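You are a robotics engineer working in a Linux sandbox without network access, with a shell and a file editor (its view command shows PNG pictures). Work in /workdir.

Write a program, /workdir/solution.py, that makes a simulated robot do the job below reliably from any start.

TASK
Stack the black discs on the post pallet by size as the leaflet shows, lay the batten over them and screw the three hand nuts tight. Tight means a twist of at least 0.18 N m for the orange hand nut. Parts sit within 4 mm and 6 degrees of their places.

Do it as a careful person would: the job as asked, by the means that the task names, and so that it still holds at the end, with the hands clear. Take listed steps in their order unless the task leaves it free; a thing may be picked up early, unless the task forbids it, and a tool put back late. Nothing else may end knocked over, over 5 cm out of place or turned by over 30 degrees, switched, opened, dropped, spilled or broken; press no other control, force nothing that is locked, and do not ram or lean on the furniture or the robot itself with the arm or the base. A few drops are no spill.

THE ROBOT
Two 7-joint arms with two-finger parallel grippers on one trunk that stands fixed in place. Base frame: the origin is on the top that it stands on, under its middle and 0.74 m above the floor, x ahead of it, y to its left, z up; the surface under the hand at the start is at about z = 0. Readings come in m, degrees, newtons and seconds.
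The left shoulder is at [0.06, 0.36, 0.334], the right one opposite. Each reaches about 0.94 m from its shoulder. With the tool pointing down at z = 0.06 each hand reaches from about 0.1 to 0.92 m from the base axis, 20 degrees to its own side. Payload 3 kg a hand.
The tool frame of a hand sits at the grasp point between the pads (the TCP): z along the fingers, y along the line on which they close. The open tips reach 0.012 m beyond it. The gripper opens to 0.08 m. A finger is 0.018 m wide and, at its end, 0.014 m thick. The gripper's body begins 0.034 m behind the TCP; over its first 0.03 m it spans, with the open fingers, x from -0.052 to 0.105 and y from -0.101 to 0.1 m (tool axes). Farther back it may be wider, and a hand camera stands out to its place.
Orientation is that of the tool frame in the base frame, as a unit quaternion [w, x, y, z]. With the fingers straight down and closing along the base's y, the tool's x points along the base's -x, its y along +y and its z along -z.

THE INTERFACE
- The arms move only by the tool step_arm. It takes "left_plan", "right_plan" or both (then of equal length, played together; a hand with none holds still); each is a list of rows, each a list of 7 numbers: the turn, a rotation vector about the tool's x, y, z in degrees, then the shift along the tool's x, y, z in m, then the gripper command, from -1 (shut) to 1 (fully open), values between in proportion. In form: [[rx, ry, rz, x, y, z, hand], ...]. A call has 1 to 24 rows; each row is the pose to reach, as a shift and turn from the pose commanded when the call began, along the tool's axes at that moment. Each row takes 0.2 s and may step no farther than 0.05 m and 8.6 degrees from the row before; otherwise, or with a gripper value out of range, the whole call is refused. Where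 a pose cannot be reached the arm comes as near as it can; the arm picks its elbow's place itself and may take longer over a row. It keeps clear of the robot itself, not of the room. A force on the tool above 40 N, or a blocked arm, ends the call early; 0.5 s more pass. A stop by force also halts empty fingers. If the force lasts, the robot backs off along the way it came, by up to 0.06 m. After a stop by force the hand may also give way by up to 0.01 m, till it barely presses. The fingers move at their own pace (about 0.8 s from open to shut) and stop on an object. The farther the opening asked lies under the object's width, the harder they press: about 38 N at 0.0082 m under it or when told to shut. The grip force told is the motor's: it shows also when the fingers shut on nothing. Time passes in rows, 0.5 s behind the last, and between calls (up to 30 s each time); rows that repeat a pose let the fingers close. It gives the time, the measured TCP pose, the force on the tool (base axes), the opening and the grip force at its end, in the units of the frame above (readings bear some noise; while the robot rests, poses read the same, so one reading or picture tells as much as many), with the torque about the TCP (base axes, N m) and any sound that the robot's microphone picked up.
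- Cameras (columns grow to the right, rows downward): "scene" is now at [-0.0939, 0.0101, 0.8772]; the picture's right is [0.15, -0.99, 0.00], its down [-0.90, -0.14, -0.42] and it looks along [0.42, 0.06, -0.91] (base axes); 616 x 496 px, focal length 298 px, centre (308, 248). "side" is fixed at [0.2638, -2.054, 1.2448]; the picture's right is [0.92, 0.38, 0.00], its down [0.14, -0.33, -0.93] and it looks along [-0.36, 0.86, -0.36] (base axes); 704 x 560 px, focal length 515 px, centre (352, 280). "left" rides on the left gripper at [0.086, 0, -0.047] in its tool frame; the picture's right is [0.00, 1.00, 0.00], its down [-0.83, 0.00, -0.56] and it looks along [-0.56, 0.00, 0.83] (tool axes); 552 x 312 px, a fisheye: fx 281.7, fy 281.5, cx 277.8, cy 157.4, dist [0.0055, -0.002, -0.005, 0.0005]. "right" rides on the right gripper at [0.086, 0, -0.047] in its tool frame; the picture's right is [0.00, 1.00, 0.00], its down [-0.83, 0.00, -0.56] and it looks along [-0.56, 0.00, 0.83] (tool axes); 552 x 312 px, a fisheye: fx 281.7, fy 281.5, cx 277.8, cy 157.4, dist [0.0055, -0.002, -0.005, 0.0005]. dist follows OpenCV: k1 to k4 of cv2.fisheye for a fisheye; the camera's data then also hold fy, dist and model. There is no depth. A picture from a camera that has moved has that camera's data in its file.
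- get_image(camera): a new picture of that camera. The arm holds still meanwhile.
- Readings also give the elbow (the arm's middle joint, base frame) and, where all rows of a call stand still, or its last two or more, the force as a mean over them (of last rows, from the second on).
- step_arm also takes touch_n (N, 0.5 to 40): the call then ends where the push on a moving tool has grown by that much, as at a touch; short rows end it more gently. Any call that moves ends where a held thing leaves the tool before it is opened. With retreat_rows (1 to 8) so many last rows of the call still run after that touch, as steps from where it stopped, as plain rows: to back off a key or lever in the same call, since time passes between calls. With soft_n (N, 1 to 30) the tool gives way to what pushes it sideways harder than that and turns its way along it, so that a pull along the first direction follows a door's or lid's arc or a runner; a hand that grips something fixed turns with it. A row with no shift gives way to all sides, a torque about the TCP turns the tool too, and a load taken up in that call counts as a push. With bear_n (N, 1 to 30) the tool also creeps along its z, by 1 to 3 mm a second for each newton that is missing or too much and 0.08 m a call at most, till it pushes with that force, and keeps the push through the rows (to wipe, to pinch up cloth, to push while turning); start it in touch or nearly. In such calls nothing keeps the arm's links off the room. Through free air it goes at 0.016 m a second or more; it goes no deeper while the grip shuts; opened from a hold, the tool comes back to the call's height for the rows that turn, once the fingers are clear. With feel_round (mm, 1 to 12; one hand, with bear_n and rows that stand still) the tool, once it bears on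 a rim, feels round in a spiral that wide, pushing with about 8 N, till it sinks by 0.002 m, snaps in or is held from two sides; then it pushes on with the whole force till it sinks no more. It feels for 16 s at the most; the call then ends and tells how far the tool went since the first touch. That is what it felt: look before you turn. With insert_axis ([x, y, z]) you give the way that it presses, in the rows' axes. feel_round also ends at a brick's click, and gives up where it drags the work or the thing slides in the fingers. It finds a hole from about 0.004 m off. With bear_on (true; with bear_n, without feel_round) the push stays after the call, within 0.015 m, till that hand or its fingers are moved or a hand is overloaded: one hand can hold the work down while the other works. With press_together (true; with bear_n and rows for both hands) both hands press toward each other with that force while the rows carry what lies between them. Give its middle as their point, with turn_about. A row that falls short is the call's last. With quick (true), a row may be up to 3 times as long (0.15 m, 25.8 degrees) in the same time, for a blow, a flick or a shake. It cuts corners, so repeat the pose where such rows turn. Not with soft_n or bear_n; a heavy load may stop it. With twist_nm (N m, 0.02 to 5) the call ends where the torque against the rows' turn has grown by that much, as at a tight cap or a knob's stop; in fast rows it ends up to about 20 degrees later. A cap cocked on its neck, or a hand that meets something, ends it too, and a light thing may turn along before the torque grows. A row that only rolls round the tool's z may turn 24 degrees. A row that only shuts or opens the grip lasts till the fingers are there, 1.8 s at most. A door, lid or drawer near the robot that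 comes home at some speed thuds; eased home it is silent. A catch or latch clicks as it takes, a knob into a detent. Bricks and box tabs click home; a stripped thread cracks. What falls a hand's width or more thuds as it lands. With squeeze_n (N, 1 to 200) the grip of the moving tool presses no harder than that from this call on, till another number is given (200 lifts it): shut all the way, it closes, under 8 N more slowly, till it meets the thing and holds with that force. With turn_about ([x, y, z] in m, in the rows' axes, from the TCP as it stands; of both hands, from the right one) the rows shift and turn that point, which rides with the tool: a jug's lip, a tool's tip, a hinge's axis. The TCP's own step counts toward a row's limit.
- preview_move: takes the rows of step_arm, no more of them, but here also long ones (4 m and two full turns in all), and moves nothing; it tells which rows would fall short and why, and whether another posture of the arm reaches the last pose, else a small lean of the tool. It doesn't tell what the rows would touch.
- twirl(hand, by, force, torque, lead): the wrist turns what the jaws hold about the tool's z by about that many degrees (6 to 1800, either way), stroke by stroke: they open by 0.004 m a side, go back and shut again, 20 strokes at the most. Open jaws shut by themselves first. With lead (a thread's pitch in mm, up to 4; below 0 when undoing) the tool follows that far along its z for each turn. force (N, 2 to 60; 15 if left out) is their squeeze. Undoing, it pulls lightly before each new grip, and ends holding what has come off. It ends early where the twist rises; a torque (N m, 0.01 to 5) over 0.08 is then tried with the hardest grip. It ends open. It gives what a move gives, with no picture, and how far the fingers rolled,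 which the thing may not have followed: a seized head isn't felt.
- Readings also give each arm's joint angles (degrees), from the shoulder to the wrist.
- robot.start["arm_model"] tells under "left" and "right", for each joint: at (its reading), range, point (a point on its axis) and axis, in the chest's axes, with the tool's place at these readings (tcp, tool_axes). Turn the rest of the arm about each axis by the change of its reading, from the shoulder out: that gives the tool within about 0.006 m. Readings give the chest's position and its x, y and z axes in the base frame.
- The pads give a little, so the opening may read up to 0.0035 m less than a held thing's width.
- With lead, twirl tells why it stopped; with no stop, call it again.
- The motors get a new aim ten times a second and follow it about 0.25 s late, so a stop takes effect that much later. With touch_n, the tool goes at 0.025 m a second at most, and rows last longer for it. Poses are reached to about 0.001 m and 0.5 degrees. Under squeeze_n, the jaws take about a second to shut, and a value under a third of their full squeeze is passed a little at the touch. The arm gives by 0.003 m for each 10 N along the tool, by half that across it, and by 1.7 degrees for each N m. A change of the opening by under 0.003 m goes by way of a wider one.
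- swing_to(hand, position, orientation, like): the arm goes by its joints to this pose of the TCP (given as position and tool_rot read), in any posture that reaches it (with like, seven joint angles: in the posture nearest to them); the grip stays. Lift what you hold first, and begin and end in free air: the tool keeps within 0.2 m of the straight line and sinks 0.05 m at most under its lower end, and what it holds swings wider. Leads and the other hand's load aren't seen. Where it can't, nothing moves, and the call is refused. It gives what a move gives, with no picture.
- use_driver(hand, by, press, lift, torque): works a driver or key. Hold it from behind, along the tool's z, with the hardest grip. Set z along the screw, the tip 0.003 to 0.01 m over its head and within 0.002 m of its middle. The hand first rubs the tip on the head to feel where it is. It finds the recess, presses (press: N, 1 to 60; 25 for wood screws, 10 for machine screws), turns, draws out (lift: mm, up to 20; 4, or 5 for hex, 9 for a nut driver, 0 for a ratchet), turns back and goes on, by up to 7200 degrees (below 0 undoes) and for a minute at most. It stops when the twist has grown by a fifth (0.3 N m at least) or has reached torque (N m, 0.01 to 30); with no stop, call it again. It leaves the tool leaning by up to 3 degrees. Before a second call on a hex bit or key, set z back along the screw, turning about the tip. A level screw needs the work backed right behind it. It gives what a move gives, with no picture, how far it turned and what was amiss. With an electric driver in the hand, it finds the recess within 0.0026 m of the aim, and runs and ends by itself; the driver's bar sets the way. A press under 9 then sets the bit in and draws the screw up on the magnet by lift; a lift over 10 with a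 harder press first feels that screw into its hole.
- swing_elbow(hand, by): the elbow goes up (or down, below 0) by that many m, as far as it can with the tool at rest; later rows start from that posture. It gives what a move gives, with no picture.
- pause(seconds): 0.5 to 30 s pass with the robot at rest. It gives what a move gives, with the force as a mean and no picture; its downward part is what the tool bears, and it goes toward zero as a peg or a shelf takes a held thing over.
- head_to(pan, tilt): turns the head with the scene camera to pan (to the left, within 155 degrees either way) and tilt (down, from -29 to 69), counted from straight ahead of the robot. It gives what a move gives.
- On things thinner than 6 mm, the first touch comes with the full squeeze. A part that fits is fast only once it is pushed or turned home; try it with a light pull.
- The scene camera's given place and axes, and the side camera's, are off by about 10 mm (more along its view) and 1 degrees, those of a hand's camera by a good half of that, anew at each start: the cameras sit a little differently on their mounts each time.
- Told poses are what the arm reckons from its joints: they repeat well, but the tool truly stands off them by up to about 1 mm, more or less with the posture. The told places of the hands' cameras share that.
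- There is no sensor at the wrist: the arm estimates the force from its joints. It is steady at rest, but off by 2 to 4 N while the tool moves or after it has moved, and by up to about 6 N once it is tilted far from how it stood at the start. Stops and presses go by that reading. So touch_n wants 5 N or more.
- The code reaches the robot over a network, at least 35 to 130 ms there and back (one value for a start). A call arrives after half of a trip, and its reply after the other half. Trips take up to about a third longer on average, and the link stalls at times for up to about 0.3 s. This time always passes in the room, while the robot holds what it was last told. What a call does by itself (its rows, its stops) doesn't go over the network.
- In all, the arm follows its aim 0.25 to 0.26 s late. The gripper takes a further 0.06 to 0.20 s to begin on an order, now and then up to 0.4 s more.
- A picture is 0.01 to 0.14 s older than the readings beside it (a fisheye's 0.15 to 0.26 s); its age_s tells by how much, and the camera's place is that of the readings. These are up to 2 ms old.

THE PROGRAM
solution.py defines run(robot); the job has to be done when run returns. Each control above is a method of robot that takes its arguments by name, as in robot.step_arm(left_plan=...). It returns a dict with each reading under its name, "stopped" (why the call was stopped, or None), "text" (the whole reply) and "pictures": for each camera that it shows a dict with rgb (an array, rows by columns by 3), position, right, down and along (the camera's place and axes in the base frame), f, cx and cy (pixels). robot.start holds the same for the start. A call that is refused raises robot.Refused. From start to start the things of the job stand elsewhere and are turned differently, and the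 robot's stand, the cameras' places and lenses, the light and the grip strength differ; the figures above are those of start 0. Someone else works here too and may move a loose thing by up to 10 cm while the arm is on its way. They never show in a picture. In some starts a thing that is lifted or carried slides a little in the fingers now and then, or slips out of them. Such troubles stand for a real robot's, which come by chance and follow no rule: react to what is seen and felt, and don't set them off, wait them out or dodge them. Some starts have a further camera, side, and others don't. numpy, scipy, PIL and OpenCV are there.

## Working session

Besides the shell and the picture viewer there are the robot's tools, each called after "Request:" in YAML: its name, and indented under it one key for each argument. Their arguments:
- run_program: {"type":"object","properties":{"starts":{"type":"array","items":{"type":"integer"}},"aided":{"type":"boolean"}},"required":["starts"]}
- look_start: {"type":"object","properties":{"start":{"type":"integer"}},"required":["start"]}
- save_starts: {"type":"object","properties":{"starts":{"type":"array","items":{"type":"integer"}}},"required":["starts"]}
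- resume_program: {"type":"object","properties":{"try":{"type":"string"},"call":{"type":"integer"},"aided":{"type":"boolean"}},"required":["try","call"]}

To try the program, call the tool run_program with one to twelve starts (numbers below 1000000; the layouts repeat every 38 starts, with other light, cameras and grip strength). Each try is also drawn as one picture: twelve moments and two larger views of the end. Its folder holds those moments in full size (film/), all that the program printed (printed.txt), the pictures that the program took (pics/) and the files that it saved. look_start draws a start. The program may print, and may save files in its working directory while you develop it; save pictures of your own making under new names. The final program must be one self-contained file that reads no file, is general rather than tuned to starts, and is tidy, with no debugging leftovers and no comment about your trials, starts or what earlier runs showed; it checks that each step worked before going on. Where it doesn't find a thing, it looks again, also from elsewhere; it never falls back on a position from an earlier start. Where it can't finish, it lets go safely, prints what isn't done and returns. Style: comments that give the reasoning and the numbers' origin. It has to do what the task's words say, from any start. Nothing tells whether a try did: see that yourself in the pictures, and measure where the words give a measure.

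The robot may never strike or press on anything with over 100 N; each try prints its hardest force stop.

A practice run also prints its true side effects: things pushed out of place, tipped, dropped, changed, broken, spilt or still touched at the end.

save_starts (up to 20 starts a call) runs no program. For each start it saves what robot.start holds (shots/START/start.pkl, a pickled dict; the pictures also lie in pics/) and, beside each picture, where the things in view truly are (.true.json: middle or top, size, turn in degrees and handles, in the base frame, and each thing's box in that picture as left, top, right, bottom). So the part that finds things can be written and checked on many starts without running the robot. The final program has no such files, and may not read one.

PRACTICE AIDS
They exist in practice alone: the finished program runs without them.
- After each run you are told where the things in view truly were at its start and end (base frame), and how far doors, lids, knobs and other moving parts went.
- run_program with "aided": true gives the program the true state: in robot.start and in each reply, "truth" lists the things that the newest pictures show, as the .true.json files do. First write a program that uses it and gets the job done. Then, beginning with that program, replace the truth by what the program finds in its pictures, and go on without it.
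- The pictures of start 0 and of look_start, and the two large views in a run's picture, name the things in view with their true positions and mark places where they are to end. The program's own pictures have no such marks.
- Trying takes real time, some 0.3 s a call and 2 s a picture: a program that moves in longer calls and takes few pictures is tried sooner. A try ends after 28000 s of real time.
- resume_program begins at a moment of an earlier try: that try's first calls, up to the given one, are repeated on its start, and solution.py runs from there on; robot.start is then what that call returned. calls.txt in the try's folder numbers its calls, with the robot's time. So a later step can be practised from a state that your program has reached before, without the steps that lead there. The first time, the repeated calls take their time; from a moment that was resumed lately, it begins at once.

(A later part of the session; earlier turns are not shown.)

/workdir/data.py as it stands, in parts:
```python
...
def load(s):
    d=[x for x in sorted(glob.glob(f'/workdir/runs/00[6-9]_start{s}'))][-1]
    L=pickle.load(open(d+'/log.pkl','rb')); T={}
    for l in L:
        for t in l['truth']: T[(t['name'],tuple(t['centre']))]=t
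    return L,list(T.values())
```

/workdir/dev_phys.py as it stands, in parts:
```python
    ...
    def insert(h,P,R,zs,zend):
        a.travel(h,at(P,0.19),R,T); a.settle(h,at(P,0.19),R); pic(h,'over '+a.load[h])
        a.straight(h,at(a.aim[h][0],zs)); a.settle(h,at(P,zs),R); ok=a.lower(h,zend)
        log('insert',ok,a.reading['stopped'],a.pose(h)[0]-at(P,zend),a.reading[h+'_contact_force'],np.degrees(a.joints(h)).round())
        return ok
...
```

```bash
cd /workdir && ls && wc -l src/*.py && cat src/a_head.py
```

```text
build.sh
data.py
dev_log.py
dev_phys.py
dev_t.py
kin.py
last.sh
lib0.py
main.py
mont.py
pics
runs
shots
solution.py
src
start0
t1.py
t2.py
t3.py
t4.py
things.json
tr.py
truth.json
v
   86 src/a_head.py
  165 src/b_arm.py
  247 src/c_motion.py
  498 total
"""Load the post pallet: 3 large, 4 medium and 5 small discs, the batten, three hand nuts.

Everything is found with the two hand cameras, whose mounts are first calibrated on the pallet.
Lengths are in metres and in the base frame; angles are in degrees unless a comment says otherwise.
"""
from dataclasses import dataclass

import cv2
import numpy as np
from numpy.linalg import norm
from scipy.optimize import least_squares
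from scipy.spatial.transform import Rotation

HANDS = ('left', 'right')
SIDE = {'left': 1, 'right': -1}
OTHER = {'left': 'right', 'right': 'left'}
UP = np.array([0.0, 0.0, 1.0])

# The parts as they measure: (diameter or width, height), and how many of each the leaflet asks for.
SIZE = {'large': (0.060, 0.020), 'medium': (0.050, 0.015), 'small': (0.040, 0.012),
        'nut': (0.031, 0.016), 'batten': (0.036, 0.012)}
COUNT = {'large': 3, 'medium': 4, 'small': 5, 'batten': 1, 'nut': 3}
DISCS = ('large', 'medium', 'small')        # the leaflet's order, which is also that of the posts
BATTEN_LENGTH = 0.250

# The pallet, in its own frame: x runs from the post for large discs to that for small ones.
DECK_SIZE = (0.300, 0.140)
DECK_Z = 0.034
POST_X = (-0.095, 0.0, 0.095)
POST_RADIUS = 0.004
POST_TOP = 0.124
STACK_TOP = 0.094                           # every full stack is 0.060 high

# The leaflet is a folded card that stands like a tent: length, depth at the foot, height.
LEAFLET_SIZE = (0.420, 0.193, 0.265)
WALL_X = 0.78                               # the wall behind the table is never nearer than this


def rot(axis, angle):
    """Rotation matrices about a coordinate axis; the angle (radians) may be an array."""
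    angle = np.asarray(angle, float)
    R = np.zeros(angle.shape + (3, 3))
    i, j = (axis + 1) % 3, (axis + 2) % 3
    R[..., axis, axis] = 1
    R[..., i, i] = R[..., j, j] = np.cos(angle)
    R[..., j, i] = np.sin(angle)
    R[..., i, j] = -np.sin(angle)
    return R


def turn(yaw):
    return rot(2, np.radians(yaw))


def down(yaw, tilt=0.0):
    """Tool pointing down. At yaw 0 its camera is on the robot's side; tilt leans the fingers toward
    the camera's side, so that the camera looks more steeply down."""
    return turn(yaw) @ np.diag([-1.0, 1.0, -1.0]) @ rot(1, np.radians(tilt))


def yaw_of(R):
    return np.degrees(np.arctan2(-R[0, 1], R[1, 1]))


def wrap(angle, period=360.0):
    return (angle + period / 2) % period - period / 2


def at(xy, z):
    return np.array([xy[0], xy[1], z], float)


@dataclass(eq=False)
class Thing:
    """Something that stands on the table: its kind, its middle and the direction of its length."""
    kind: str
    xy: np.ndarray
    yaw: float = 0.0

    def to_base(self, points):
        return np.asarray(points, float) @ turn(self.yaw).T + at(self.xy, 0)

    def to_own(self, points):
        return (np.asarray(points, float) - at(self.xy, 0)) @ turn(self.yaw)
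```

```bash
cd /workdir && cat src/b_arm.py
```

```text
# ---------------------------------------------------------------------------------------------
# The arms' geometry, to choose postures and to keep off the room (the robot does not see to that)
# ---------------------------------------------------------------------------------------------

# From robot.start["arm_model"]: with all joints at zero, the joints turn about z, y, z, y, z, y, z.
JOINT_RANGE = np.radians([[-164, 164], [-99, 99], [-164, 164], [6, 174], [-164, 164], [-33, 179],
                          [-209, 119]])
UPPER_ARM = np.array([0.0825, 0.0, 0.316])          # shoulder to elbow
FOREARM = np.array([-0.0825, 0.0, 0.384])           # elbow to wrist
WRIST_TO_TCP = np.array([-0.088, 0.0, 0.207])


def shoulder(hand):
    return np.array([0.06, 0.36 * SIDE[hand], 0.334])


def joint_signs(hand):
    """The readings of the two arms are mirror images of each other."""
    return np.array([-SIDE[hand], 1] * 3 + [-SIDE[hand]])


def link_frames(hand, q):
    """Origin and axes of the seven links for joint angles q (radians, one posture a row)."""
    angles = np.asarray(q) * joint_signs(hand)
    axes, R = [], np.eye(3)
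    for i in range(7):
        R = R @ rot(1 if i % 2 else 2, angles[..., i])
        axes.append(R)
    start = shoulder(hand) + np.zeros(angles.shape[:-1] + (3,))
    elbow = start + axes[2] @ UPPER_ARM
    wrist = elbow + axes[3] @ FOREARM
    tcp = wrist + axes[5] @ WRIST_TO_TCP
    return list(zip([start, start, start, elbow, wrist, wrist, tcp], axes))


def postures(hand, P, R, step=2.0):
    """All joint angles (radians) that put the tool at a pose, for the last joint in steps.

    The last joint's angle fixes the wrist's place, its distance from the shoulder fixes the elbow's
    bend, and the other joints follow in closed form."""
    a7 = np.radians(np.arange(-205, 116, step)) * joint_signs(hand)[6]
    R6 = R @ rot(2, -a7)
    reach = P - R6 @ WRIST_TO_TCP - shoulder(hand)
    upper, fore = norm(UPPER_ARM), norm(FOREARM)
    found = []
    with np.errstate(invalid='ignore'):
        a4 = (np.arccos(((reach ** 2).sum(1) - upper ** 2 - fore ** 2) / (2 * upper * fore))
              + np.arctan2(UPPER_ARM[0], UPPER_ARM[2]) - np.arctan2(FOREARM[0], FOREARM[2]))
        in4 = rot(1, -a4) @ UPPER_ARM + FOREARM
        in6 = np.einsum('nji,nj->ni', R6, reach)
        roll = np.arcsin(-in6[:, 1] / in4[:, 0])
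        for a5 in (roll, np.pi - roll):
            a6 = np.arctan2(in4[:, 0] * np.cos(a5), in4[:, 2]) - np.arctan2(in6[:, 0], in6[:, 2])
            R3 = R6 @ rot(1, -a6) @ rot(2, -a5) @ rot(1, -a4)
            for s in (1, -1):
                found.append(np.stack([np.arctan2(s * R3[:, 1, 2], s * R3[:, 0, 2]),
                                       s * np.arccos(R3[:, 2, 2].clip(-1, 1)),
                                       np.arctan2(s * R3[:, 2, 1], -s * R3[:, 2, 0]),
                                       a4, a5, a6, a7], 1))
    q = np.concatenate(found) * joint_signs(hand)
    q[:, :6] = wrap(q[:, :6], 2 * np.pi)
    return q[((q > JOINT_RANGE[:, 0]) & (q < JOINT_RANGE[:, 1])).all(1)]


def play_of(q):
    """How far (radians) postures stay from the nearest joint stop."""
    return np.minimum(q - JOINT_RANGE[:, 0], JOINT_RANGE[:, 1] - q).min(-1)


def plain_posture(hand, P, R):
    """The posture with the elbow up and the forearm unrolled, or None."""
    q = postures(hand, P, R, 1.0)
    twist = abs(q[:, 2]) + abs(q[:, 4]) + 0.1 * abs(q[:, 0])
    return q[twist.argmin()] if len(q) and twist.min() < 1.2 else None


def beads(*rods):
    """Rows of (x, y, z, radius): balls strung along rods, each given as (from, to, radius)."""
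    rows = []
    for a, b, radius in rods:
        count = int(np.ceil(norm(np.subtract(b, a)) / (0.8 * radius))) + 1
        rows += [(*centre, radius) for centre in np.linspace(a, b, count)]
    return np.array(rows)


# The outlines of the links, each in its own frame, as the cameras show them.
ARM_FOOT = beads(((0, 0, -0.32), (0, 0, -0.29), 0.071), ((0, 0, -0.26), (0, 0, -0.19), 0.062),
                 ((-0.09, -0.04, -0.30), (-0.09, 0.04, -0.30), 0.065))
LINKS = [beads(((0, 0, -0.17), (0, -0.03, -0.10), 0.058), ((0, -0.03, -0.10), (0, -0.07, 0), 0.058)),
         beads(((0, 0, 0), (0, 0.07, 0), 0.058), ((0, 0.07, 0), (0, 0, 0.19), 0.058)),
         beads(((0, 0, 0.21), (0.0825, 0.055, 0.316), 0.058)),
         beads(((0, 0, 0), (0, -0.055, 0), 0.058), ((0, -0.055, 0), (-0.0825, 0, 0.12), 0.058)),
         beads(((0, 0, -0.24), (0, 0.01, -0.19), 0.057), ((0, 0.06, -0.16), (0, 0.085, -0.04), 0.036),
               ((0, 0.04, 0), (0, 0.08, 0), 0.05)),
         beads(((0, 0, 0), (-0.088, 0, -0.03), 0.052), ((-0.088, 0, 0.02), (-0.088, 0, 0.07), 0.047))]
HAND_BODY = beads(((0, -0.08, -0.055), (0, 0.08, -0.055), 0.023), ((0, -0.08, -0.085), (0, 0.08, -0.085), 0.025),
                  ((0.087, 0, -0.057), (0.087, 0, -0.057), 0.02), ((0.04, 0, -0.075), (0.065, 0, -0.065), 0.012),
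                  ((-0.037, 0, -0.052), (-0.037, 0, -0.068), 0.018), ((0.05, 0.05, -0.13), (0.05, 0.05, -0.13), 0.028))
TRUNK = beads(((0, 0, 0.005), (0, 0, 0.035), 0.052), ((0, 0, 0.12), (-0.1, 0, 0.85), 0.022),     # foot and pole
              *[((-0.08, y, 0.09), (0.055, y, 0.09), 0.017) for y in (-0.012, 0.012)])             # their bracket


def fingers(opening):
    """Balls for the two fingers; these are 0.018 wide, 0.014 thick at the end and thicker behind."""
    return np.array([(x, side * (opening / 2 + y), z, radius) for side in (1, -1) for x, y, z, radius in
                     ((-0.004, 0.007, 0.005, 0.007), (0.004, 0.007, 0.005, 0.007), (0, 0.013, -0.02, 0.014))])


def placed(balls, origin, axes):
    """Balls given in a frame (or in an array of frames), in the base frame."""
    centres = np.asarray(origin)[..., None, :] + balls[:, :3] @ np.swapaxes(axes, -1, -2)
    return np.concatenate([centres, np.broadcast_to(balls[:, 3:], centres.shape[:-1] + (1,))], -1)


def gap(a, b):
    """The least distance between two sets of balls."""
    apart = norm(a[..., :, None, :3] - b[..., None, :, :3], axis=-1)
    return (apart - a[..., :, None, 3] - b[..., None, :, 3]).min((-1, -2))


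def arm_balls(hand, q):
    return [placed(balls, *frame) for balls, frame in zip(LINKS + [HAND_BODY], link_frames(hand, q))]


def robot_gap(hand, q, other_q):
    """How far an arm in the postures q stays from its own column, the trunk and the other arm."""
    links = arm_balls(hand, q)
    outer = np.concatenate(links[4:], -2)
    other = OTHER[hand]
    fixed = np.concatenate([TRUNK, placed(ARM_FOOT, shoulder(other), np.eye(3))] + arm_balls(other, other_q))
    return np.min([gap(outer, placed(ARM_FOOT, shoulder(hand), np.eye(3))),
                   gap(outer, np.concatenate(links[:2], -2)),
                   gap(np.concatenate(links[2:], -2), fixed)], 0)


def slab_distance(sideways, above):
    """Distance from an upright body, given how far a point lies beside it and above it."""
    return np.hypot(sideways.clip(0), above.clip(0)) + np.maximum(sideways, above).clip(None, 0)


def distance_from(thing, points):
    """How far points are from a thing on the table; below zero inside it."""
    x, y, z = np.moveaxis(thing.to_own(points), -1, 0)
    if thing.kind == 'leaflet':
        length, depth, height = LEAFLET_SIZE
        off_face = (abs(y) * height + (z - height) * depth / 2) / np.hypot(height, depth / 2)
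        return slab_distance(abs(x) - length / 2, np.maximum(off_face, z - height))
    if thing.kind == 'pallet':                       # with room for the stacks and the nuts
        deck = slab_distance(slab_distance(abs(x) - DECK_SIZE[0] / 2, abs(y) - DECK_SIZE[1] / 2), z - DECK_Z)
        from_row = np.hypot((abs(x) - POST_X[2]).clip(0), y)
        return np.minimum(deck, slab_distance(from_row - SIZE['large'][0] / 2, z - POST_TOP))
    width, height = SIZE[thing.kind]
    if thing.kind == 'batten':
        return slab_distance(slab_distance(abs(x) - BATTEN_LENGTH / 2, abs(y) - width / 2), z - height)
    return slab_distance(np.hypot(x, y) - width / 2, z - height)


def room_gap(balls, things):
    """How far a set of balls stays from the wall and from the things."""
    distance = WALL_X - balls[..., 0]
    for thing in things:
        distance = np.minimum(distance, distance_from(thing, balls[..., :3]))
    return (distance - balls[..., 3]).min(-1)
```

```bash
cd /workdir && cat src/c_motion.py
```

```text
# ---------------------------------------------------------------------------------------------
# Moving the arms
# ---------------------------------------------------------------------------------------------

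# With the tool down and the elbow up, the elbow's stop keeps the TCP 0.30 from the shoulder's
# axis, and the arm is straight at 0.79.
PLAIN_REACH = (0.315, 0.765)
TWIST_RANGE = (-195, 105)                   # the last joint's range, less a margin
SAFE_Z = 0.34                               # fingers and load clear the leaflet from here up
PARK = {hand: (np.array([0.30, 0.70 * SIDE[hand], 0.42]), down(30 * SIDE[hand])) for hand in HANDS}
TOUCH_N = 7                                 # the force reading is off by up to 4 N while moving


class Setback(Exception):
    """A step did not work out; it may be worth another try."""


def reach_of(hand, xy):
    """Distance and bearing of a place from the shoulder's axis."""
    x, y = np.asarray(xy)[:2] - shoulder(hand)[:2]
    return np.hypot(x, y), np.degrees(np.arctan2(y, x))


def in_plain_reach(hand, xy):
    return PLAIN_REACH[0] <= reach_of(hand, xy)[0] <= PLAIN_REACH[1]


def twist_of(hand, xy, yaw):
    """The last joint's angle in the plain posture."""
    return wrap(SIDE[hand] * (yaw - reach_of(hand, xy)[1]) + 45) - 45


def to_polar(hand, P, R):
    """A pose as (reach, bearing, z, twist, tilt): straight lines in these go round the arm's own
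    column and never turn the last joint past its stops."""
    tilt = np.degrees(np.arctan2(R[2, 0], -R[2, 2]))
    return np.array([*reach_of(hand, P), P[2], twist_of(hand, P, yaw_of(R)), tilt])


def from_polar(hand, polar):
    reach, bearing, z, twist, tilt = polar
    return at(shoulder(hand) + reach * turn(bearing)[:, 0], z), down(bearing + SIDE[hand] * twist, tilt)


def angle_between(A, B):
    return np.degrees(Rotation.from_matrix(A.T @ B).magnitude())


def polar_line(hand, a, b, stride):
    """Poses from a to b, one for each row, starting and ending at half speed."""
    sweep = np.radians(abs(b[1] - a[1])) * max(a[0], b[0])
    length = norm([sweep, b[0] - a[0], b[2] - a[2]])
    angle = abs(b[1] - a[1] + SIDE[hand] * (b[3] - a[3])) + abs(b[4] - a[4])
    count = int(np.ceil(max(length / stride, angle / 8.0) - 0.02))
    shares = (np.arange(count) + 0.5) / max(count, 1)
    return [from_polar(hand, a + (b - a) * share) for share in (*shares, 1.0)] if count else []


def load_balls(kind):
    """Balls round what the fingers hold, in the tool's frame."""
    if kind is None:
        return np.zeros((0, 4))
    width, height = SIZE[kind]
    if kind == 'batten':
        return beads(*[((-0.15, y, 0.008), (0.15, y, 0.008), 0.008) for y in (-0.012, 0.012)])
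    rim = [turn(angle)[:, 0] * (width - height) / 2 for angle in range(0, 360, 45)]
    return np.array([(x, y, 0.009, height / 2) for x, y, _ in rim])


class Arms:
    """Moves the hands to poses in the base frame, round the things that it is told of."""

    def __init__(self, robot):
        self.robot = robot
        self.reading = robot.start
        self.aim = {hand: self.pose(hand) for hand in HANDS}       # rows count from this pose
        self.jaws = {hand: 0.08 for hand in HANDS}                 # the opening asked for
        self.load = {hand: None for hand in HANDS}                 # the kind of part in the hand

    def pose(self, hand):
        w, x, y, z = self.reading[hand + '_tool_rot']
        return np.array(self.reading[hand + '_position']), Rotation.from_quat([x, y, z, w]).as_matrix()

    def joints(self, hand):
        return np.radians(self.reading[hand + '_joint angles'])

    def opening(self, hand):
        return self.reading[hand + '_opening']

    def is_plain(self, hand):
        q = np.degrees(self.joints(hand))
        return abs(q[2]) < 50 and abs(q[4]) < 50

    def note(self, hand, reading, aim=None):
        """Keeps a reply. Returns whether the hand got to its aim; if not, it goes on from where it is."""
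        self.reading = reading
        P, R = self.pose(hand)
        there = (aim is not None and not reading['stopped']
                 and norm(P - aim[0]) < 0.004 and angle_between(R, aim[1]) < 2)
        self.aim[hand] = aim if there else (P, R)
        return there

    def follow(self, hand, poses, **options):
        """Plays poses as rows. Twenty rows of 8 degrees keep a call under half a turn."""
        for first in range(0, len(poses), 20):
            P0, R0 = self.aim[hand]
            rows = [[*Rotation.from_matrix(R0.T @ R).as_rotvec(degrees=True), *(R0.T @ (P - P0)),
                     self.jaws[hand] / 0.04 - 1] for P, R in poses[first:first + 20]]
            reading = self.robot.step_arm(**{hand + '_plan': np.array(rows).tolist()}, **options)
            if not self.note(hand, reading, poses[first + len(rows) - 1]):
                return False
        return True

    def straight(self, hand, P, R=None, stride=0.03, **options):
        P0, R0 = self.aim[hand]
        R = R0 if R is None else R
        count = max(1, int(np.ceil(max(norm(P - P0) / stride, angle_between(R0, R) / 8.0))))
        swing = Rotation.from_matrix(R0.T @ R).as_rotvec()
        return self.follow(hand, [(P0 + (P - P0) * share, R0 @ Rotation.from_rotvec(swing * share).as_matrix())
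                                  for share in np.arange(1, count + 1) / count], **options)

    def rise(self, hand, z):
        P = self.aim[hand][0]
        return P[2] >= z or self.straight(hand, at(P, z))

    def lower(self, hand, z, stride=0.004):
        """Straight down to a height, slowly and feeling for a touch. Returns whether the way was free."""
        return self.straight(hand, at(self.aim[hand][0], z), stride=stride, touch_n=TOUCH_N)

    def settle(self, hand, P, R):
        """Takes out what is left between the pose read and the pose wanted."""
        for _ in range(3):
            now, axes = self.pose(hand)
            if norm(P - now) < 0.0003 and angle_between(axes, R) < 0.2:
                break
            aim, aim_axes = self.aim[hand]
            self.straight(hand, aim + P - now, R @ axes.T @ aim_axes)

    def grip(self, hand, opening, **options):
        self.jaws[hand] = float(np.clip(opening, 0, 0.08))
        self.follow(hand, [self.aim[hand]], **options)

    def swing(self, hand, P, R, q):
        """Goes by the joints to a pose, in the posture q. Returns whether it got there."""
        x, y, z, w = Rotation.from_matrix(R).as_quat().tolist()
        try:
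            reading = self.robot.swing_to(hand=hand, position=P.tolist(), orientation=[w, x, y, z],
                                          like=np.degrees(q).tolist())
        except self.robot.Refused:
            return False
        return self.note(hand, reading, (P, R))

    def clearance(self, hand, q, things, opening=None, load=None):
        """How far the arm in the postures q stays from the robot and from the things."""
        tool = link_frames(hand, q)[-1]
        tips = placed(np.concatenate([fingers(opening or self.opening(hand)), load_balls(load)]), *tool)
        links = np.concatenate(arm_balls(hand, q)[2:], -2)
        feet = np.concatenate([TRUNK] + [placed(ARM_FOOT, shoulder(h), np.eye(3)) for h in HANDS])
        # The fingers go where they are sent to within 2 mm; the rest gets 5 mm more room.
        return np.min([robot_gap(hand, q, self.joints(OTHER[hand])), room_gap(links, things),
                       (links[..., 2] - links[..., 3]).min(-1),
                       room_gap(tips, things) + 0.005, gap(tips, feet) + 0.005], 0)

    def path_clearance(self, hand, poses, things, **options):
        q = [plain_posture(hand, P, R) for P, R in poses]
        if any(posture is None for posture in q):
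            return -1.0
        return self.clearance(hand, np.array(q), things, **options).min()

    def travel(self, hand, P, R, things, low=0.07):
        """Up, across and down to a pose in the plain posture, no higher than the things call for."""
        start, goal = to_polar(hand, *self.aim[hand]), to_polar(hand, P, R)
        load = self.load[hand]
        ends = self.path_clearance(hand, [self.aim[hand], (P, R)], things, load=load)
        stride = 0.03 if load else 0.045
        ways = []
        for height in (low, 0.12, 0.18, 0.26, SAFE_Z):
            corners = [start, start.copy(), goal.copy(), goal]
            corners[1][2], corners[2][2] = max(start[2], height), max(goal[2], height)
            poses = [pose for a, b in zip(corners, corners[1:]) for pose in polar_line(hand, a, b, stride)]
            room = self.path_clearance(hand, poses + [(P, R)], things, load=load)
            ways.append((room, poses + [(P, R)]))
            if room >= min(0.03, ends - 0.003) and room > 0:
                break
        room, poses = max(ways, key=lambda way: way[0])
        if room <= 0:
            raise Setback('no free way for the %s hand' % hand)
        if not self.follow(hand, poses):
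            raise Setback('the %s hand was stopped on its way: %s' % (hand, self.reading['stopped']))

    def best_posture(self, hand, P, R, hover_z, things, opening):
        """The best posture of any kind for going down to a pose: (merit, clearance, posture above it)."""
        def rated(z):
            q = postures(hand, at(P, z), R, 3.0)
            q = q[(play_of(q) > 0.05) & (abs(q[:, 2]) < 1.6)]
            room = self.clearance(hand, q, things, opening) if len(q) else np.zeros(0)
            return q, room, np.minimum(room, 0.025) + 0.1 * play_of(q).clip(0, 0.2) - 0.002 * abs(q[:, [2, 4]]).sum(1)

        (low, low_room, low_merit), (high, high_room, high_merit) = rated(P[2]), rated(hover_z)
        if not (len(low) and len(high)):
            return -1.0, -1.0, None
        # The rows go from the one posture to the other only if these are much alike.
        merit = np.minimum(low_merit[:, None], high_merit) - 0.03 * norm(low[:, None] - high, axis=2)
        i, j = np.unravel_index(merit.argmax(), merit.shape)
        return merit[i, j], min(low_room[i], high_room[j]), high[j]

    def kept_posture_clearance(self, hand, q, poses, things, load):
        """The clearance along poses for an arm that starts in the posture q and keeps to its like."""
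        chain = [q]
        for P, R in poses:
            options = postures(hand, P, R)
            options = options[play_of(options) > 0.06]
            jump = norm(options - chain[-1], axis=1)
            if not len(options) or jump.min() > 0.3:
                return -1.0
            chain.append(options[jump.argmin()])
        return self.clearance(hand, np.array(chain[1:]), things, load=load).min()

    def joint_way(self, hand, free, cramped, things):
        """Postures from a free one to a cramped one, by the roomiest of many detours near the latter."""
        detours = cramped + np.random.default_rng(0).normal(0, 0.25, (150, 7))
        detours = detours.clip(JOINT_RANGE[:, 0] + 0.1, JOINT_RANGE[:, 1] - 0.1)
        ways = np.concatenate([np.linspace(free, detours, 13, axis=1)[:, 1:],
                               np.linspace(detours, cramped, 7, axis=1)[:, 1:]], 1)
        room = np.array([self.clearance(hand, way, things) for way in ways])
        room = np.minimum(room, link_frames(hand, ways)[-1][0][..., 2] - 0.03)
        best = (((0.06 - room).clip(0) ** 3).sum(1) + 1e-5 * norm(detours - cramped, axis=1)).argmin()
        if room[best].min() < 0.002:
            raise Setback('no free way to or from a cramped place')
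        return [free, *ways[best, 3:12:4], cramped]

    def swing_through(self, hand, way):
        """Swings from posture to posture; short swings keep to the line that was checked."""
        if not all(self.swing(hand, *link_frames(hand, q)[-1], q) for q in way):
            raise Setback('the %s arm could not change its posture' % hand)

    def stage(self, hand):
        """A free pose ahead of the arm's column, high enough for changes of posture."""
        bearing = np.clip(SIDE[hand] * reach_of(hand, self.aim[hand][0])[1], -30, 60) * SIDE[hand]
        return from_polar(hand, (0.40, bearing, 0.30, -90, 0))

    def straighten(self, hand, things):
        """Brings an empty hand back into the plain posture."""
        way = self.joint_way(hand, plain_posture(hand, *self.stage(hand)), self.joints(hand), things)
        self.swing_through(hand, way[-2::-1])
```

```bash
cd /workdir && cat dev_phys.py dev_log.py lib0.py data.py mont.py build.sh
```

```text
import pickle
np.set_printoptions(precision=4, suppress=True)
def run(robot):
    robot=Logged(robot)
    a=Arms(robot); out=open('out.txt','w'); LOG=[]
    def log(*x): print(round(a.reading['time'],1),*x,file=out,flush=True)
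    def pic(h,name):
        r=robot.get_image(camera=h); LOG.append(dict(h=h,pic=r['pictures'][h],pose=a.pose(h),name=name,truth=r['truth'],opening=a.opening(h))); pickle.dump(LOG,open('log.pkl','wb'))
    T=[]
    for t in robot.start['truth']:
        n=t['name']; k='pallet' if 'pallet' in n else 'batten' if 'batten' in n else 'nut' if 'nut' in n else n.split()[0]
        T.append(Thing(k,np.array(t['centre'][:2]),t['yaw']))
    pal=T[0]; T.append(Thing('leaflet',np.array([0.665,0.1]),-90))
    for h in HANDS: a.rise(h,0.42)
    for h in HANDS: a.travel(h,*PARK[h],T)
    GZ={'large':.02,'medium':.017,'small':.016,'nut':.016,'batten':.016}
    cur=None
    def use(h):
        nonlocal cur
        if cur and cur!=h: a.travel(cur,*PARK[cur],T)
        cur=h
    def pick(t,yaws,off=0):
        others=[o for o in T if o is not t]; w=min(0.08,SIZE[t.kind][0]+0.02); best=None
        for h in HANDS:
            if not in_plain_reach(h,t.xy): continue
            for y in yaws:
                if not TWIST_RANGE[0]<twist_of(h,t.xy,y)<TWIST_RANGE[1]: continue
                if t.kind=='batten' and not any(TWIST_RANGE[0]<twist_of(h,pal.xy,pal.yaw+k)<TWIST_RANGE[1] for k in (0,180)): continue
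                R=down(y); P=at(t.xy,0)-off*R[:,0]
                g=a.path_clearance(h,[(at(P,z),R) for z in (GZ[t.kind],0.06,0.1)],others,opening=w)
                c=min(g,0.02)-abs(wrap(y))*2e-5-reach_of(h,t.xy)[0]*0.005
                if best is None or c>best[0]: best=(c,h,P,R)
        c,h,P,R=best; use(h); a.grip(h,w)
        a.travel(h,at(P,0.1),R,T); a.settle(h,at(P,0.1),R); pic(h,'look '+t.kind)
        seen=[np.array(x['centre'][:2]) for x in LOG[-1]['truth'] if t.kind in x['name'] and x['centre'][2]<0.02]
        new=min(seen,key=lambda c:norm(c-t.xy)) if seen else t.xy
        if 0.003<norm(new-t.xy)<0.11:
            log('moved',t.xy,new); t.xy=new
            return pick(t,yaws,off) if any(in_plain_reach(h,t.xy) for h in HANDS) else fetch(t)
        a.straight(h,at(a.aim[h][0],0.05)); ok=a.lower(h,GZ[t.kind]); log('down',h,t.kind,ok,a.pose(h)[0]-at(P,GZ[t.kind]),a.reading[h+'_contact_force'])
        a.grip(h,0); a.load[h]=t.kind; T.remove(t); log('grip',a.opening(h),a.reading[h+'_grip_force']); a.rise(h,0.06); pic(h,'held '+t.kind)
        return h
    def fetch(t):
      while not any(in_plain_reach(h,t.xy) for h in HANDS):
        h=min(HANDS,key=lambda h:reach_of(h,t.xy)[0]); use(h); others=[o for o in T if o is not t]; w=min(0.08,SIZE[t.kind][0]+0.02)
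        r,b=reach_of(h,t.xy); J=lambda: np.degrees(a.joints(h)).round(); P=at(t.xy,GZ[t.kind])
        merit,room,q,yaw,tilt=max((a.best_posture(h,P,down(y,tl),0.055,others,w)+(y,tl) for y in range(0,360,20) for tl in (0,-10,-20,20,30)),key=lambda c:c[0])
        log('plan',r,room,merit,np.degrees(q).round(),yaw,tilt)
        a.grip(h,w); a.travel(h,*a.stage(h),T)
        a.swing_through(h,a.joint_way(h,a.joints(h),q,T)[1:])
        pic(h,'look near')
        ok=a.lower(h,GZ[t.kind]); log('down',h,t.kind,ok,a.reading['stopped'],a.pose(h)[0]-P,a.reading[h+'_contact_force'],J())
        a.grip(h,0); a.load[h]=t.kind; T.remove(t); log('grip',a.opening(h)); a.rise(h,0.055); log(J())
        c0=to_polar(h,*a.aim[h]); cand=[]
        for r2 in np.arange(r+0.04,0.45,0.02):
            for b2 in range(-100,101,4):
                xy=from_polar(h,(r2,b2,0,0,0))[0]
                if xy[0]>0.1 and abs(xy[1])<0.64 and min(distance_from(o,xy) for o in T)>SIZE[t.kind][0]/2+0.035: cand.append((10*max(0,0.34-r2)+norm(xy[:2]-t.xy),r2,b2))
        for n,(_,r2,b2) in enumerate(sorted(cand)):
            c1=c0.copy(); c1[:2]=r2,b2; c2=c1.copy(); c2[2]=GZ[t.kind]
            way=polar_line(h,c0,c1,0.015)
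            if a.kept_posture_clearance(h,a.joints(h),way+polar_line(h,c1,c2,0.015),T,t.kind)>0.005: break
        log('spot',n,r2,b2); ok=a.follow(h,way); log('out',ok,J())
        ok=a.lower(h,GZ[t.kind]+0.0005); log('set',ok,J()); a.grip(h,w); a.load[h]=None; t.xy=a.pose(h)[0][:2]; T.append(t); a.rise(h,0.055)
        a.straighten(h,T); log('plain',J())
      return pick(t,range(0,360,30))
    def insert(h,P,R,zs,zend):
        a.travel(h,at(P,0.19),R,T); a.settle(h,at(P,0.19),R); pic(h,'over '+a.load[h])
        a.straight(h,at(a.aim[h][0],zs)); a.settle(h,at(P,zs),R); ok=a.lower(h,zend)
        log('insert',ok,a.reading['stopped'],a.pose(h)[0]-at(P,zend),a.reading[h+'_contact_force'],np.degrees(a.joints(h)).round())
        return ok
    for i,k in enumerate(DISCS):
        post=pal.to_base([POST_X[i],0,0])
        for n,t in enumerate([t for t in T if t.kind==k]):
            h=pick(t,range(0,360,30)) if any(in_plain_reach(h,t.xy) for h in HANDS) else fetch(t)
            zend=max(0.093,DECK_Z+n*SIZE[k][1]+GZ[k]+0.001)
            if not insert(h,post,down(pal.yaw+90),POST_TOP+GZ[k]+0.006,zend):
                P,R=a.aim[h]; r=robot.step_arm(**{h+'_plan':[[0,0,0,0,0,0,-1]]*3},bear_n=6,feel_round=4); a.note(h,r); log('feel',r['text'][-400:],a.pose(h)[0]-at(post,0))
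                ok=a.lower(h,zend); log(ok,a.pose(h)[0])
            a.grip(h,SIZE[k][0]+0.012); a.load[h]=None; a.rise(h,0.19); pic(h,'after '+k)
    t=[t for t in T if t.kind=='batten'][0]
    h=pick(t,[t.yaw,t.yaw+180],0.025)
    y=min([pal.yaw,pal.yaw+180],key=lambda y:abs(twist_of(h,pal.xy,y)+45)); R=down(y); P=at(pal.xy,0)-0.025*R[:,0]
    if insert(h,P,R,POST_TOP+0.016+0.006,STACK_TOP+0.016+0.001):
        pic(h,'batten on'); a.grip(h,0.05); a.load[h]=None; a.rise(h,0.19); pic(h,'after batten')
    else: pic(h,'batten blocked'); return
    t=[t for t in T if t.kind=='nut'][0]
    h=pick(t,[t.yaw+30+60*i for i in range(6)])
    insert(h,at(pal.xy,0),down(pal.yaw+90),POST_TOP+0.016+0.006,0.12); pic(h,'nut on')
import pickle,time as _t
np.set_printoptions(precision=4, suppress=True, linewidth=200)
class Logged:
    """dev wrapper: logs every call"""
    def __init__(s,robot):
        s.r=robot; s.start=robot.start; s.Refused=robot.Refused; s.f=open('log.txt','w'); s.n=0; s.t=0
    def say(s,*x): print('   #',*x,file=s.f,flush=True)
    def __getattr__(s,name):
        def call(**kw):
            h=kw.get('hand') or kw.get('camera') or ('left' if 'left_plan' in kw else 'right')
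            short={k:(len(v) if k.endswith('plan') else v) for k,v in kw.items() if k not in('position','orientation','like','hand','camera')}
            t0=_t.time()
            try: r=getattr(s.r,name)(**kw)
            except s.Refused as e:
                print('REFUSED',name,h,np.array(kw.get('position',[])),np.array(kw.get('like',[])).round(),e,file=s.f,flush=True); raise
            s.n+=1; print('[%.1f]'%(_t.time()-t0),end=' ',file=s.f)
            if h+'_position' in r:
                print(s.n,round(r['time'],1),name,h[0],short,np.array(r[h+'_position']),'F',r[h+'_contact_force'],'w',r[h+'_opening'],np.array(r[h+'_joint angles']).round().astype(int),r['stopped'] or '',r.get('sound') or '',file=s.f,flush=True)
                if name=='twirl' or 'feel_round' in kw or 'twist_nm' in kw or 'sound' in r['text'] or 'short' in r['text']: s.say(' | '.join(l for l in r['text'].split('\n') if not l.startswith(('left','right','chest','head','time','stopped'))),r[h+'_wrist_torque'])
            else: print(s.n,name,h[0],file=s.f,flush=True)
            return r
        return call
import numpy as np, pickle, time
from scipy.spatial.transform import Rotation as Rot
from PIL import Image
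np.set_printoptions(precision=4, suppress=True)
def down(yaw, tilt=0):
    return Rot.from_euler('z',yaw,degrees=True).as_matrix()@np.diag([-1.,1,-1])@Rot.from_euler('y',tilt,degrees=True).as_matrix()
class R:
    def __init__(s,robot):
        s.r=robot; s.last=robot.start; s.g={'left':1,'right':1}; s.log=[]
    def pose(s,h):
        q=s.last[h+'_tool_rot']; return np.array(s.last[h+'_position']),Rot.from_quat([*q[1:],q[0]]).as_matrix()
    def rows(s,h,p,Rm,step=0.04,g=None,astep=8):
        p0,R0=s.pose(h); d=R0.T@(np.array(p)-p0); rv=Rot.from_matrix(R0.T@Rm).as_rotvec(degrees=True)
        n=max(1,int(np.ceil(max(np.linalg.norm(d)/step,np.linalg.norm(rv)/astep))))
        return [[*(rv*k/n),*(d*k/n),s.g[h]] for k in range(1,n+1)]
    def go(s,h,p,Rm,step=0.04,**kw):
        while True:
            rows=s.rows(h,p,Rm,step)
            s.last=s.r.step_arm(**{h+'_plan':[[float(x) for x in r] for r in rows[:24]]},**kw)
            if len(rows)<=24 or s.last['stopped']: break
        print('go',h,np.array(p),'->',s.pose(h)[0],s.last['stopped'],s.last['time'],s.last[h+'_contact_force'])
        return s.last
    def grip(s,h,g,**kw):
        s.g[h]=g
        s.last=s.r.step_arm(**{h+'_plan':[[0,0,0,0,0,0,g]]},**kw)
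        print('grip',h,g,s.last[h+'_opening'],s.last[h+'_grip_force'],s.last['time'],s.last['stopped'])
        return s.last
    def pic(s,h,name=None):
        r=s.r.get_image(camera=h); p=r['pictures'][h]
        s.log.append(dict(h=h,pic=p,pose=s.pose(h) if h in s.g else None,truth=r.get('truth'),name=name))
        pickle.dump(s.log,open('log.pkl','wb'))
        return r
import cv2
def proj(p,X):
    X=np.asarray(X,float)-p['position']; x=X@p['right']; y=X@p['down']; z=X@p['along']
    if 'dist' not in p: return np.stack([p['cx']+p['f']*x/z,p['cy']+p['f']*y/z],-1)
    r=np.hypot(x,y)+1e-12; t=np.arctan2(r,z); k=p['dist']; d=t*(1+t**2*(k[0]+t**2*(k[1]+t**2*(k[2]+t**2*k[3]))))
    return np.stack([p['cx']+p['f']*d*x/r,p['cy']+p['fy']*d*y/r],-1)
def ortho(p,o,u,v,nu,nv,res):
    a,b=np.meshgrid((np.arange(nu)-nu/2)*res,(np.arange(nv)-nv/2)*res)
    X=np.array(o)+a[...,None]*np.array(u)+b[...,None]*np.array(v); m=proj(p,X).astype(np.float32)
    return cv2.remap(p['rgb'],m[...,0],m[...,1],cv2.INTER_CUBIC)
import glob, pickle, re, numpy as np
def load(s):
    d=[x for x in sorted(glob.glob(f'/workdir/runs/00[6-9]_start{s}'))][-1]
    L=pickle.load(open(d+'/log.pkl','rb')); T={}
    for l in L:
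        for t in l['truth']: T[(t['name'],tuple(t['centre']))]=t
    return L,list(T.values())
import sys, numpy as np, cv2
from PIL import Image
out,cols,scale=sys.argv[1],int(sys.argv[2]),float(sys.argv[3])
ims=[]
for f in sys.argv[4:]:
    im=np.array(Image.open(f).convert('RGB')); im=cv2.resize(im,(int(552*scale),int(312*scale)),interpolation=cv2.INTER_CUBIC if scale>1 else cv2.INTER_AREA)
    cv2.putText(im,f.split('/')[-1][:-4],(3,12),0,0.45,(255,255,0),1); ims.append(im)
while len(ims)%cols: ims.append(ims[0]*0)
Image.fromarray(np.vstack([np.hstack(ims[i:i+cols]) for i in range(0,len(ims),cols)])).save(out)
#!/bin/bash
# usage: build.sh [extra dev file ...]
cd /workdir; cat src/[a-z]_*.py > main.py; cat main.py "$@" > solution.py; python3 -m pyflakes main.py 2>/dev/null; python3 -c "import ast;ast.parse(open('solution.py').read())"
```

```bash
cd /workdir && cat > t5.py <<'E'
import sys, data, numpy as np, cv2
from PIL import Image
s=int(sys.argv[1]); L,T=data.load(s)
ims=[]
for i,l in enumerate(L):
    im=l['pic']['rgb'].copy(); cv2.putText(im,f"{i} {l['h']} {l['name']}",(3,12),0,0.45,(255,255,0),1); ims.append(im)
while len(ims)%3: ims.append(ims[0]*0)
Image.fromarray(np.vstack([np.hstack(ims[i:i+3]) for i in range(0,len(ims),3)])).save('v/m.png')
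print(len(L)); 
for t in T: print(t['name'],t['centre'],t.get('yaw'),t['size'])
E
python3 t5.py 5; python3 - <<'E'
import sys; sys.path.insert(0,'/workdir')
import data
L,T=data.load(5); print(L[0]['truth'][0]); print({k:v for k,v in L[0]['pic'].items() if k!='rgb'})
E
```

```text
16
post pallet [0.456, -0.022, 0.062] -88.0 [0.3, 0.14, 0.124]
large black disc [0.173, 0.246, 0.01] -140.0 [0.06, 0.06, 0.02]
large black disc [0.374, -0.245, 0.01] -30.0 [0.06, 0.06, 0.02]
large black disc [0.627, 0.262, 0.01] -14.0 [0.06, 0.06, 0.02]
medium black disc [0.357, -0.414, 0.008] -179.0 [0.05, 0.05, 0.015]
medium black disc [0.449, 0.211, 0.008] 101.0 [0.05, 0.05, 0.015]
medium black disc [0.525, -0.36, 0.008] 62.0 [0.05, 0.05, 0.015]
medium black disc [0.466, 0.536, 0.008] -176.0 [0.05, 0.05, 0.015]
small black disc [0.418, 0.313, 0.006] 102.0 [0.04, 0.04, 0.012]
small black disc [0.275, -0.364, 0.006] -145.0 [0.04, 0.04, 0.012]
small black disc [0.521, -0.258, 0.006] 88.0 [0.04, 0.04, 0.012]
small black disc [0.505, 0.423, 0.006] 80.0 [0.04, 0.04, 0.012]
small black disc [0.232, -0.51, 0.006] 151.0 [0.04, 0.04, 0.012]
clamp batten [0.275, 0.03, 0.006] -103.0 [0.25, 0.036, 0.012]
orange hand nut [0.237, -0.164, 0.008] 4.0 [0.031, 0.031, 0.016]
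orange hand nut [0.253, -0.257, 0.008] 21.0 [0.031, 0.031, 0.016]
leaflet [0.661, -0.002, 0.133] -90.0 [0.42, 0.193, 0.265]
orange hand nut [0.135, 0.117, 0.008] 41.0 [0.031, 0.031, 0.016]
{'name': 'post pallet', 'centre': [0.456, -0.022, 0.062], 'size': [0.3, 0.14, 0.124], 'yaw': -88.0, 'tilt': 0, 'foot_top_z': [0.0, 0.124]}
{'position': array([0.3789, 0.5577, 0.4986]), 'right': array([1.0e+00, 1.4e-03, 7.0e-04]), 'down': array([ 0.0013, -0.9864,  0.1643]), 'along': array([ 0.001 , -0.1643, -0.9864]), 'f': 281.7, 'cx': 277.8, 'cy': 157.4, 'fy': 281.5, 'dist': array([ 0.0055, -0.002 , -0.005 ,  0.0005]), 'model': 'fisheye', 'age_s': 0.167}
```

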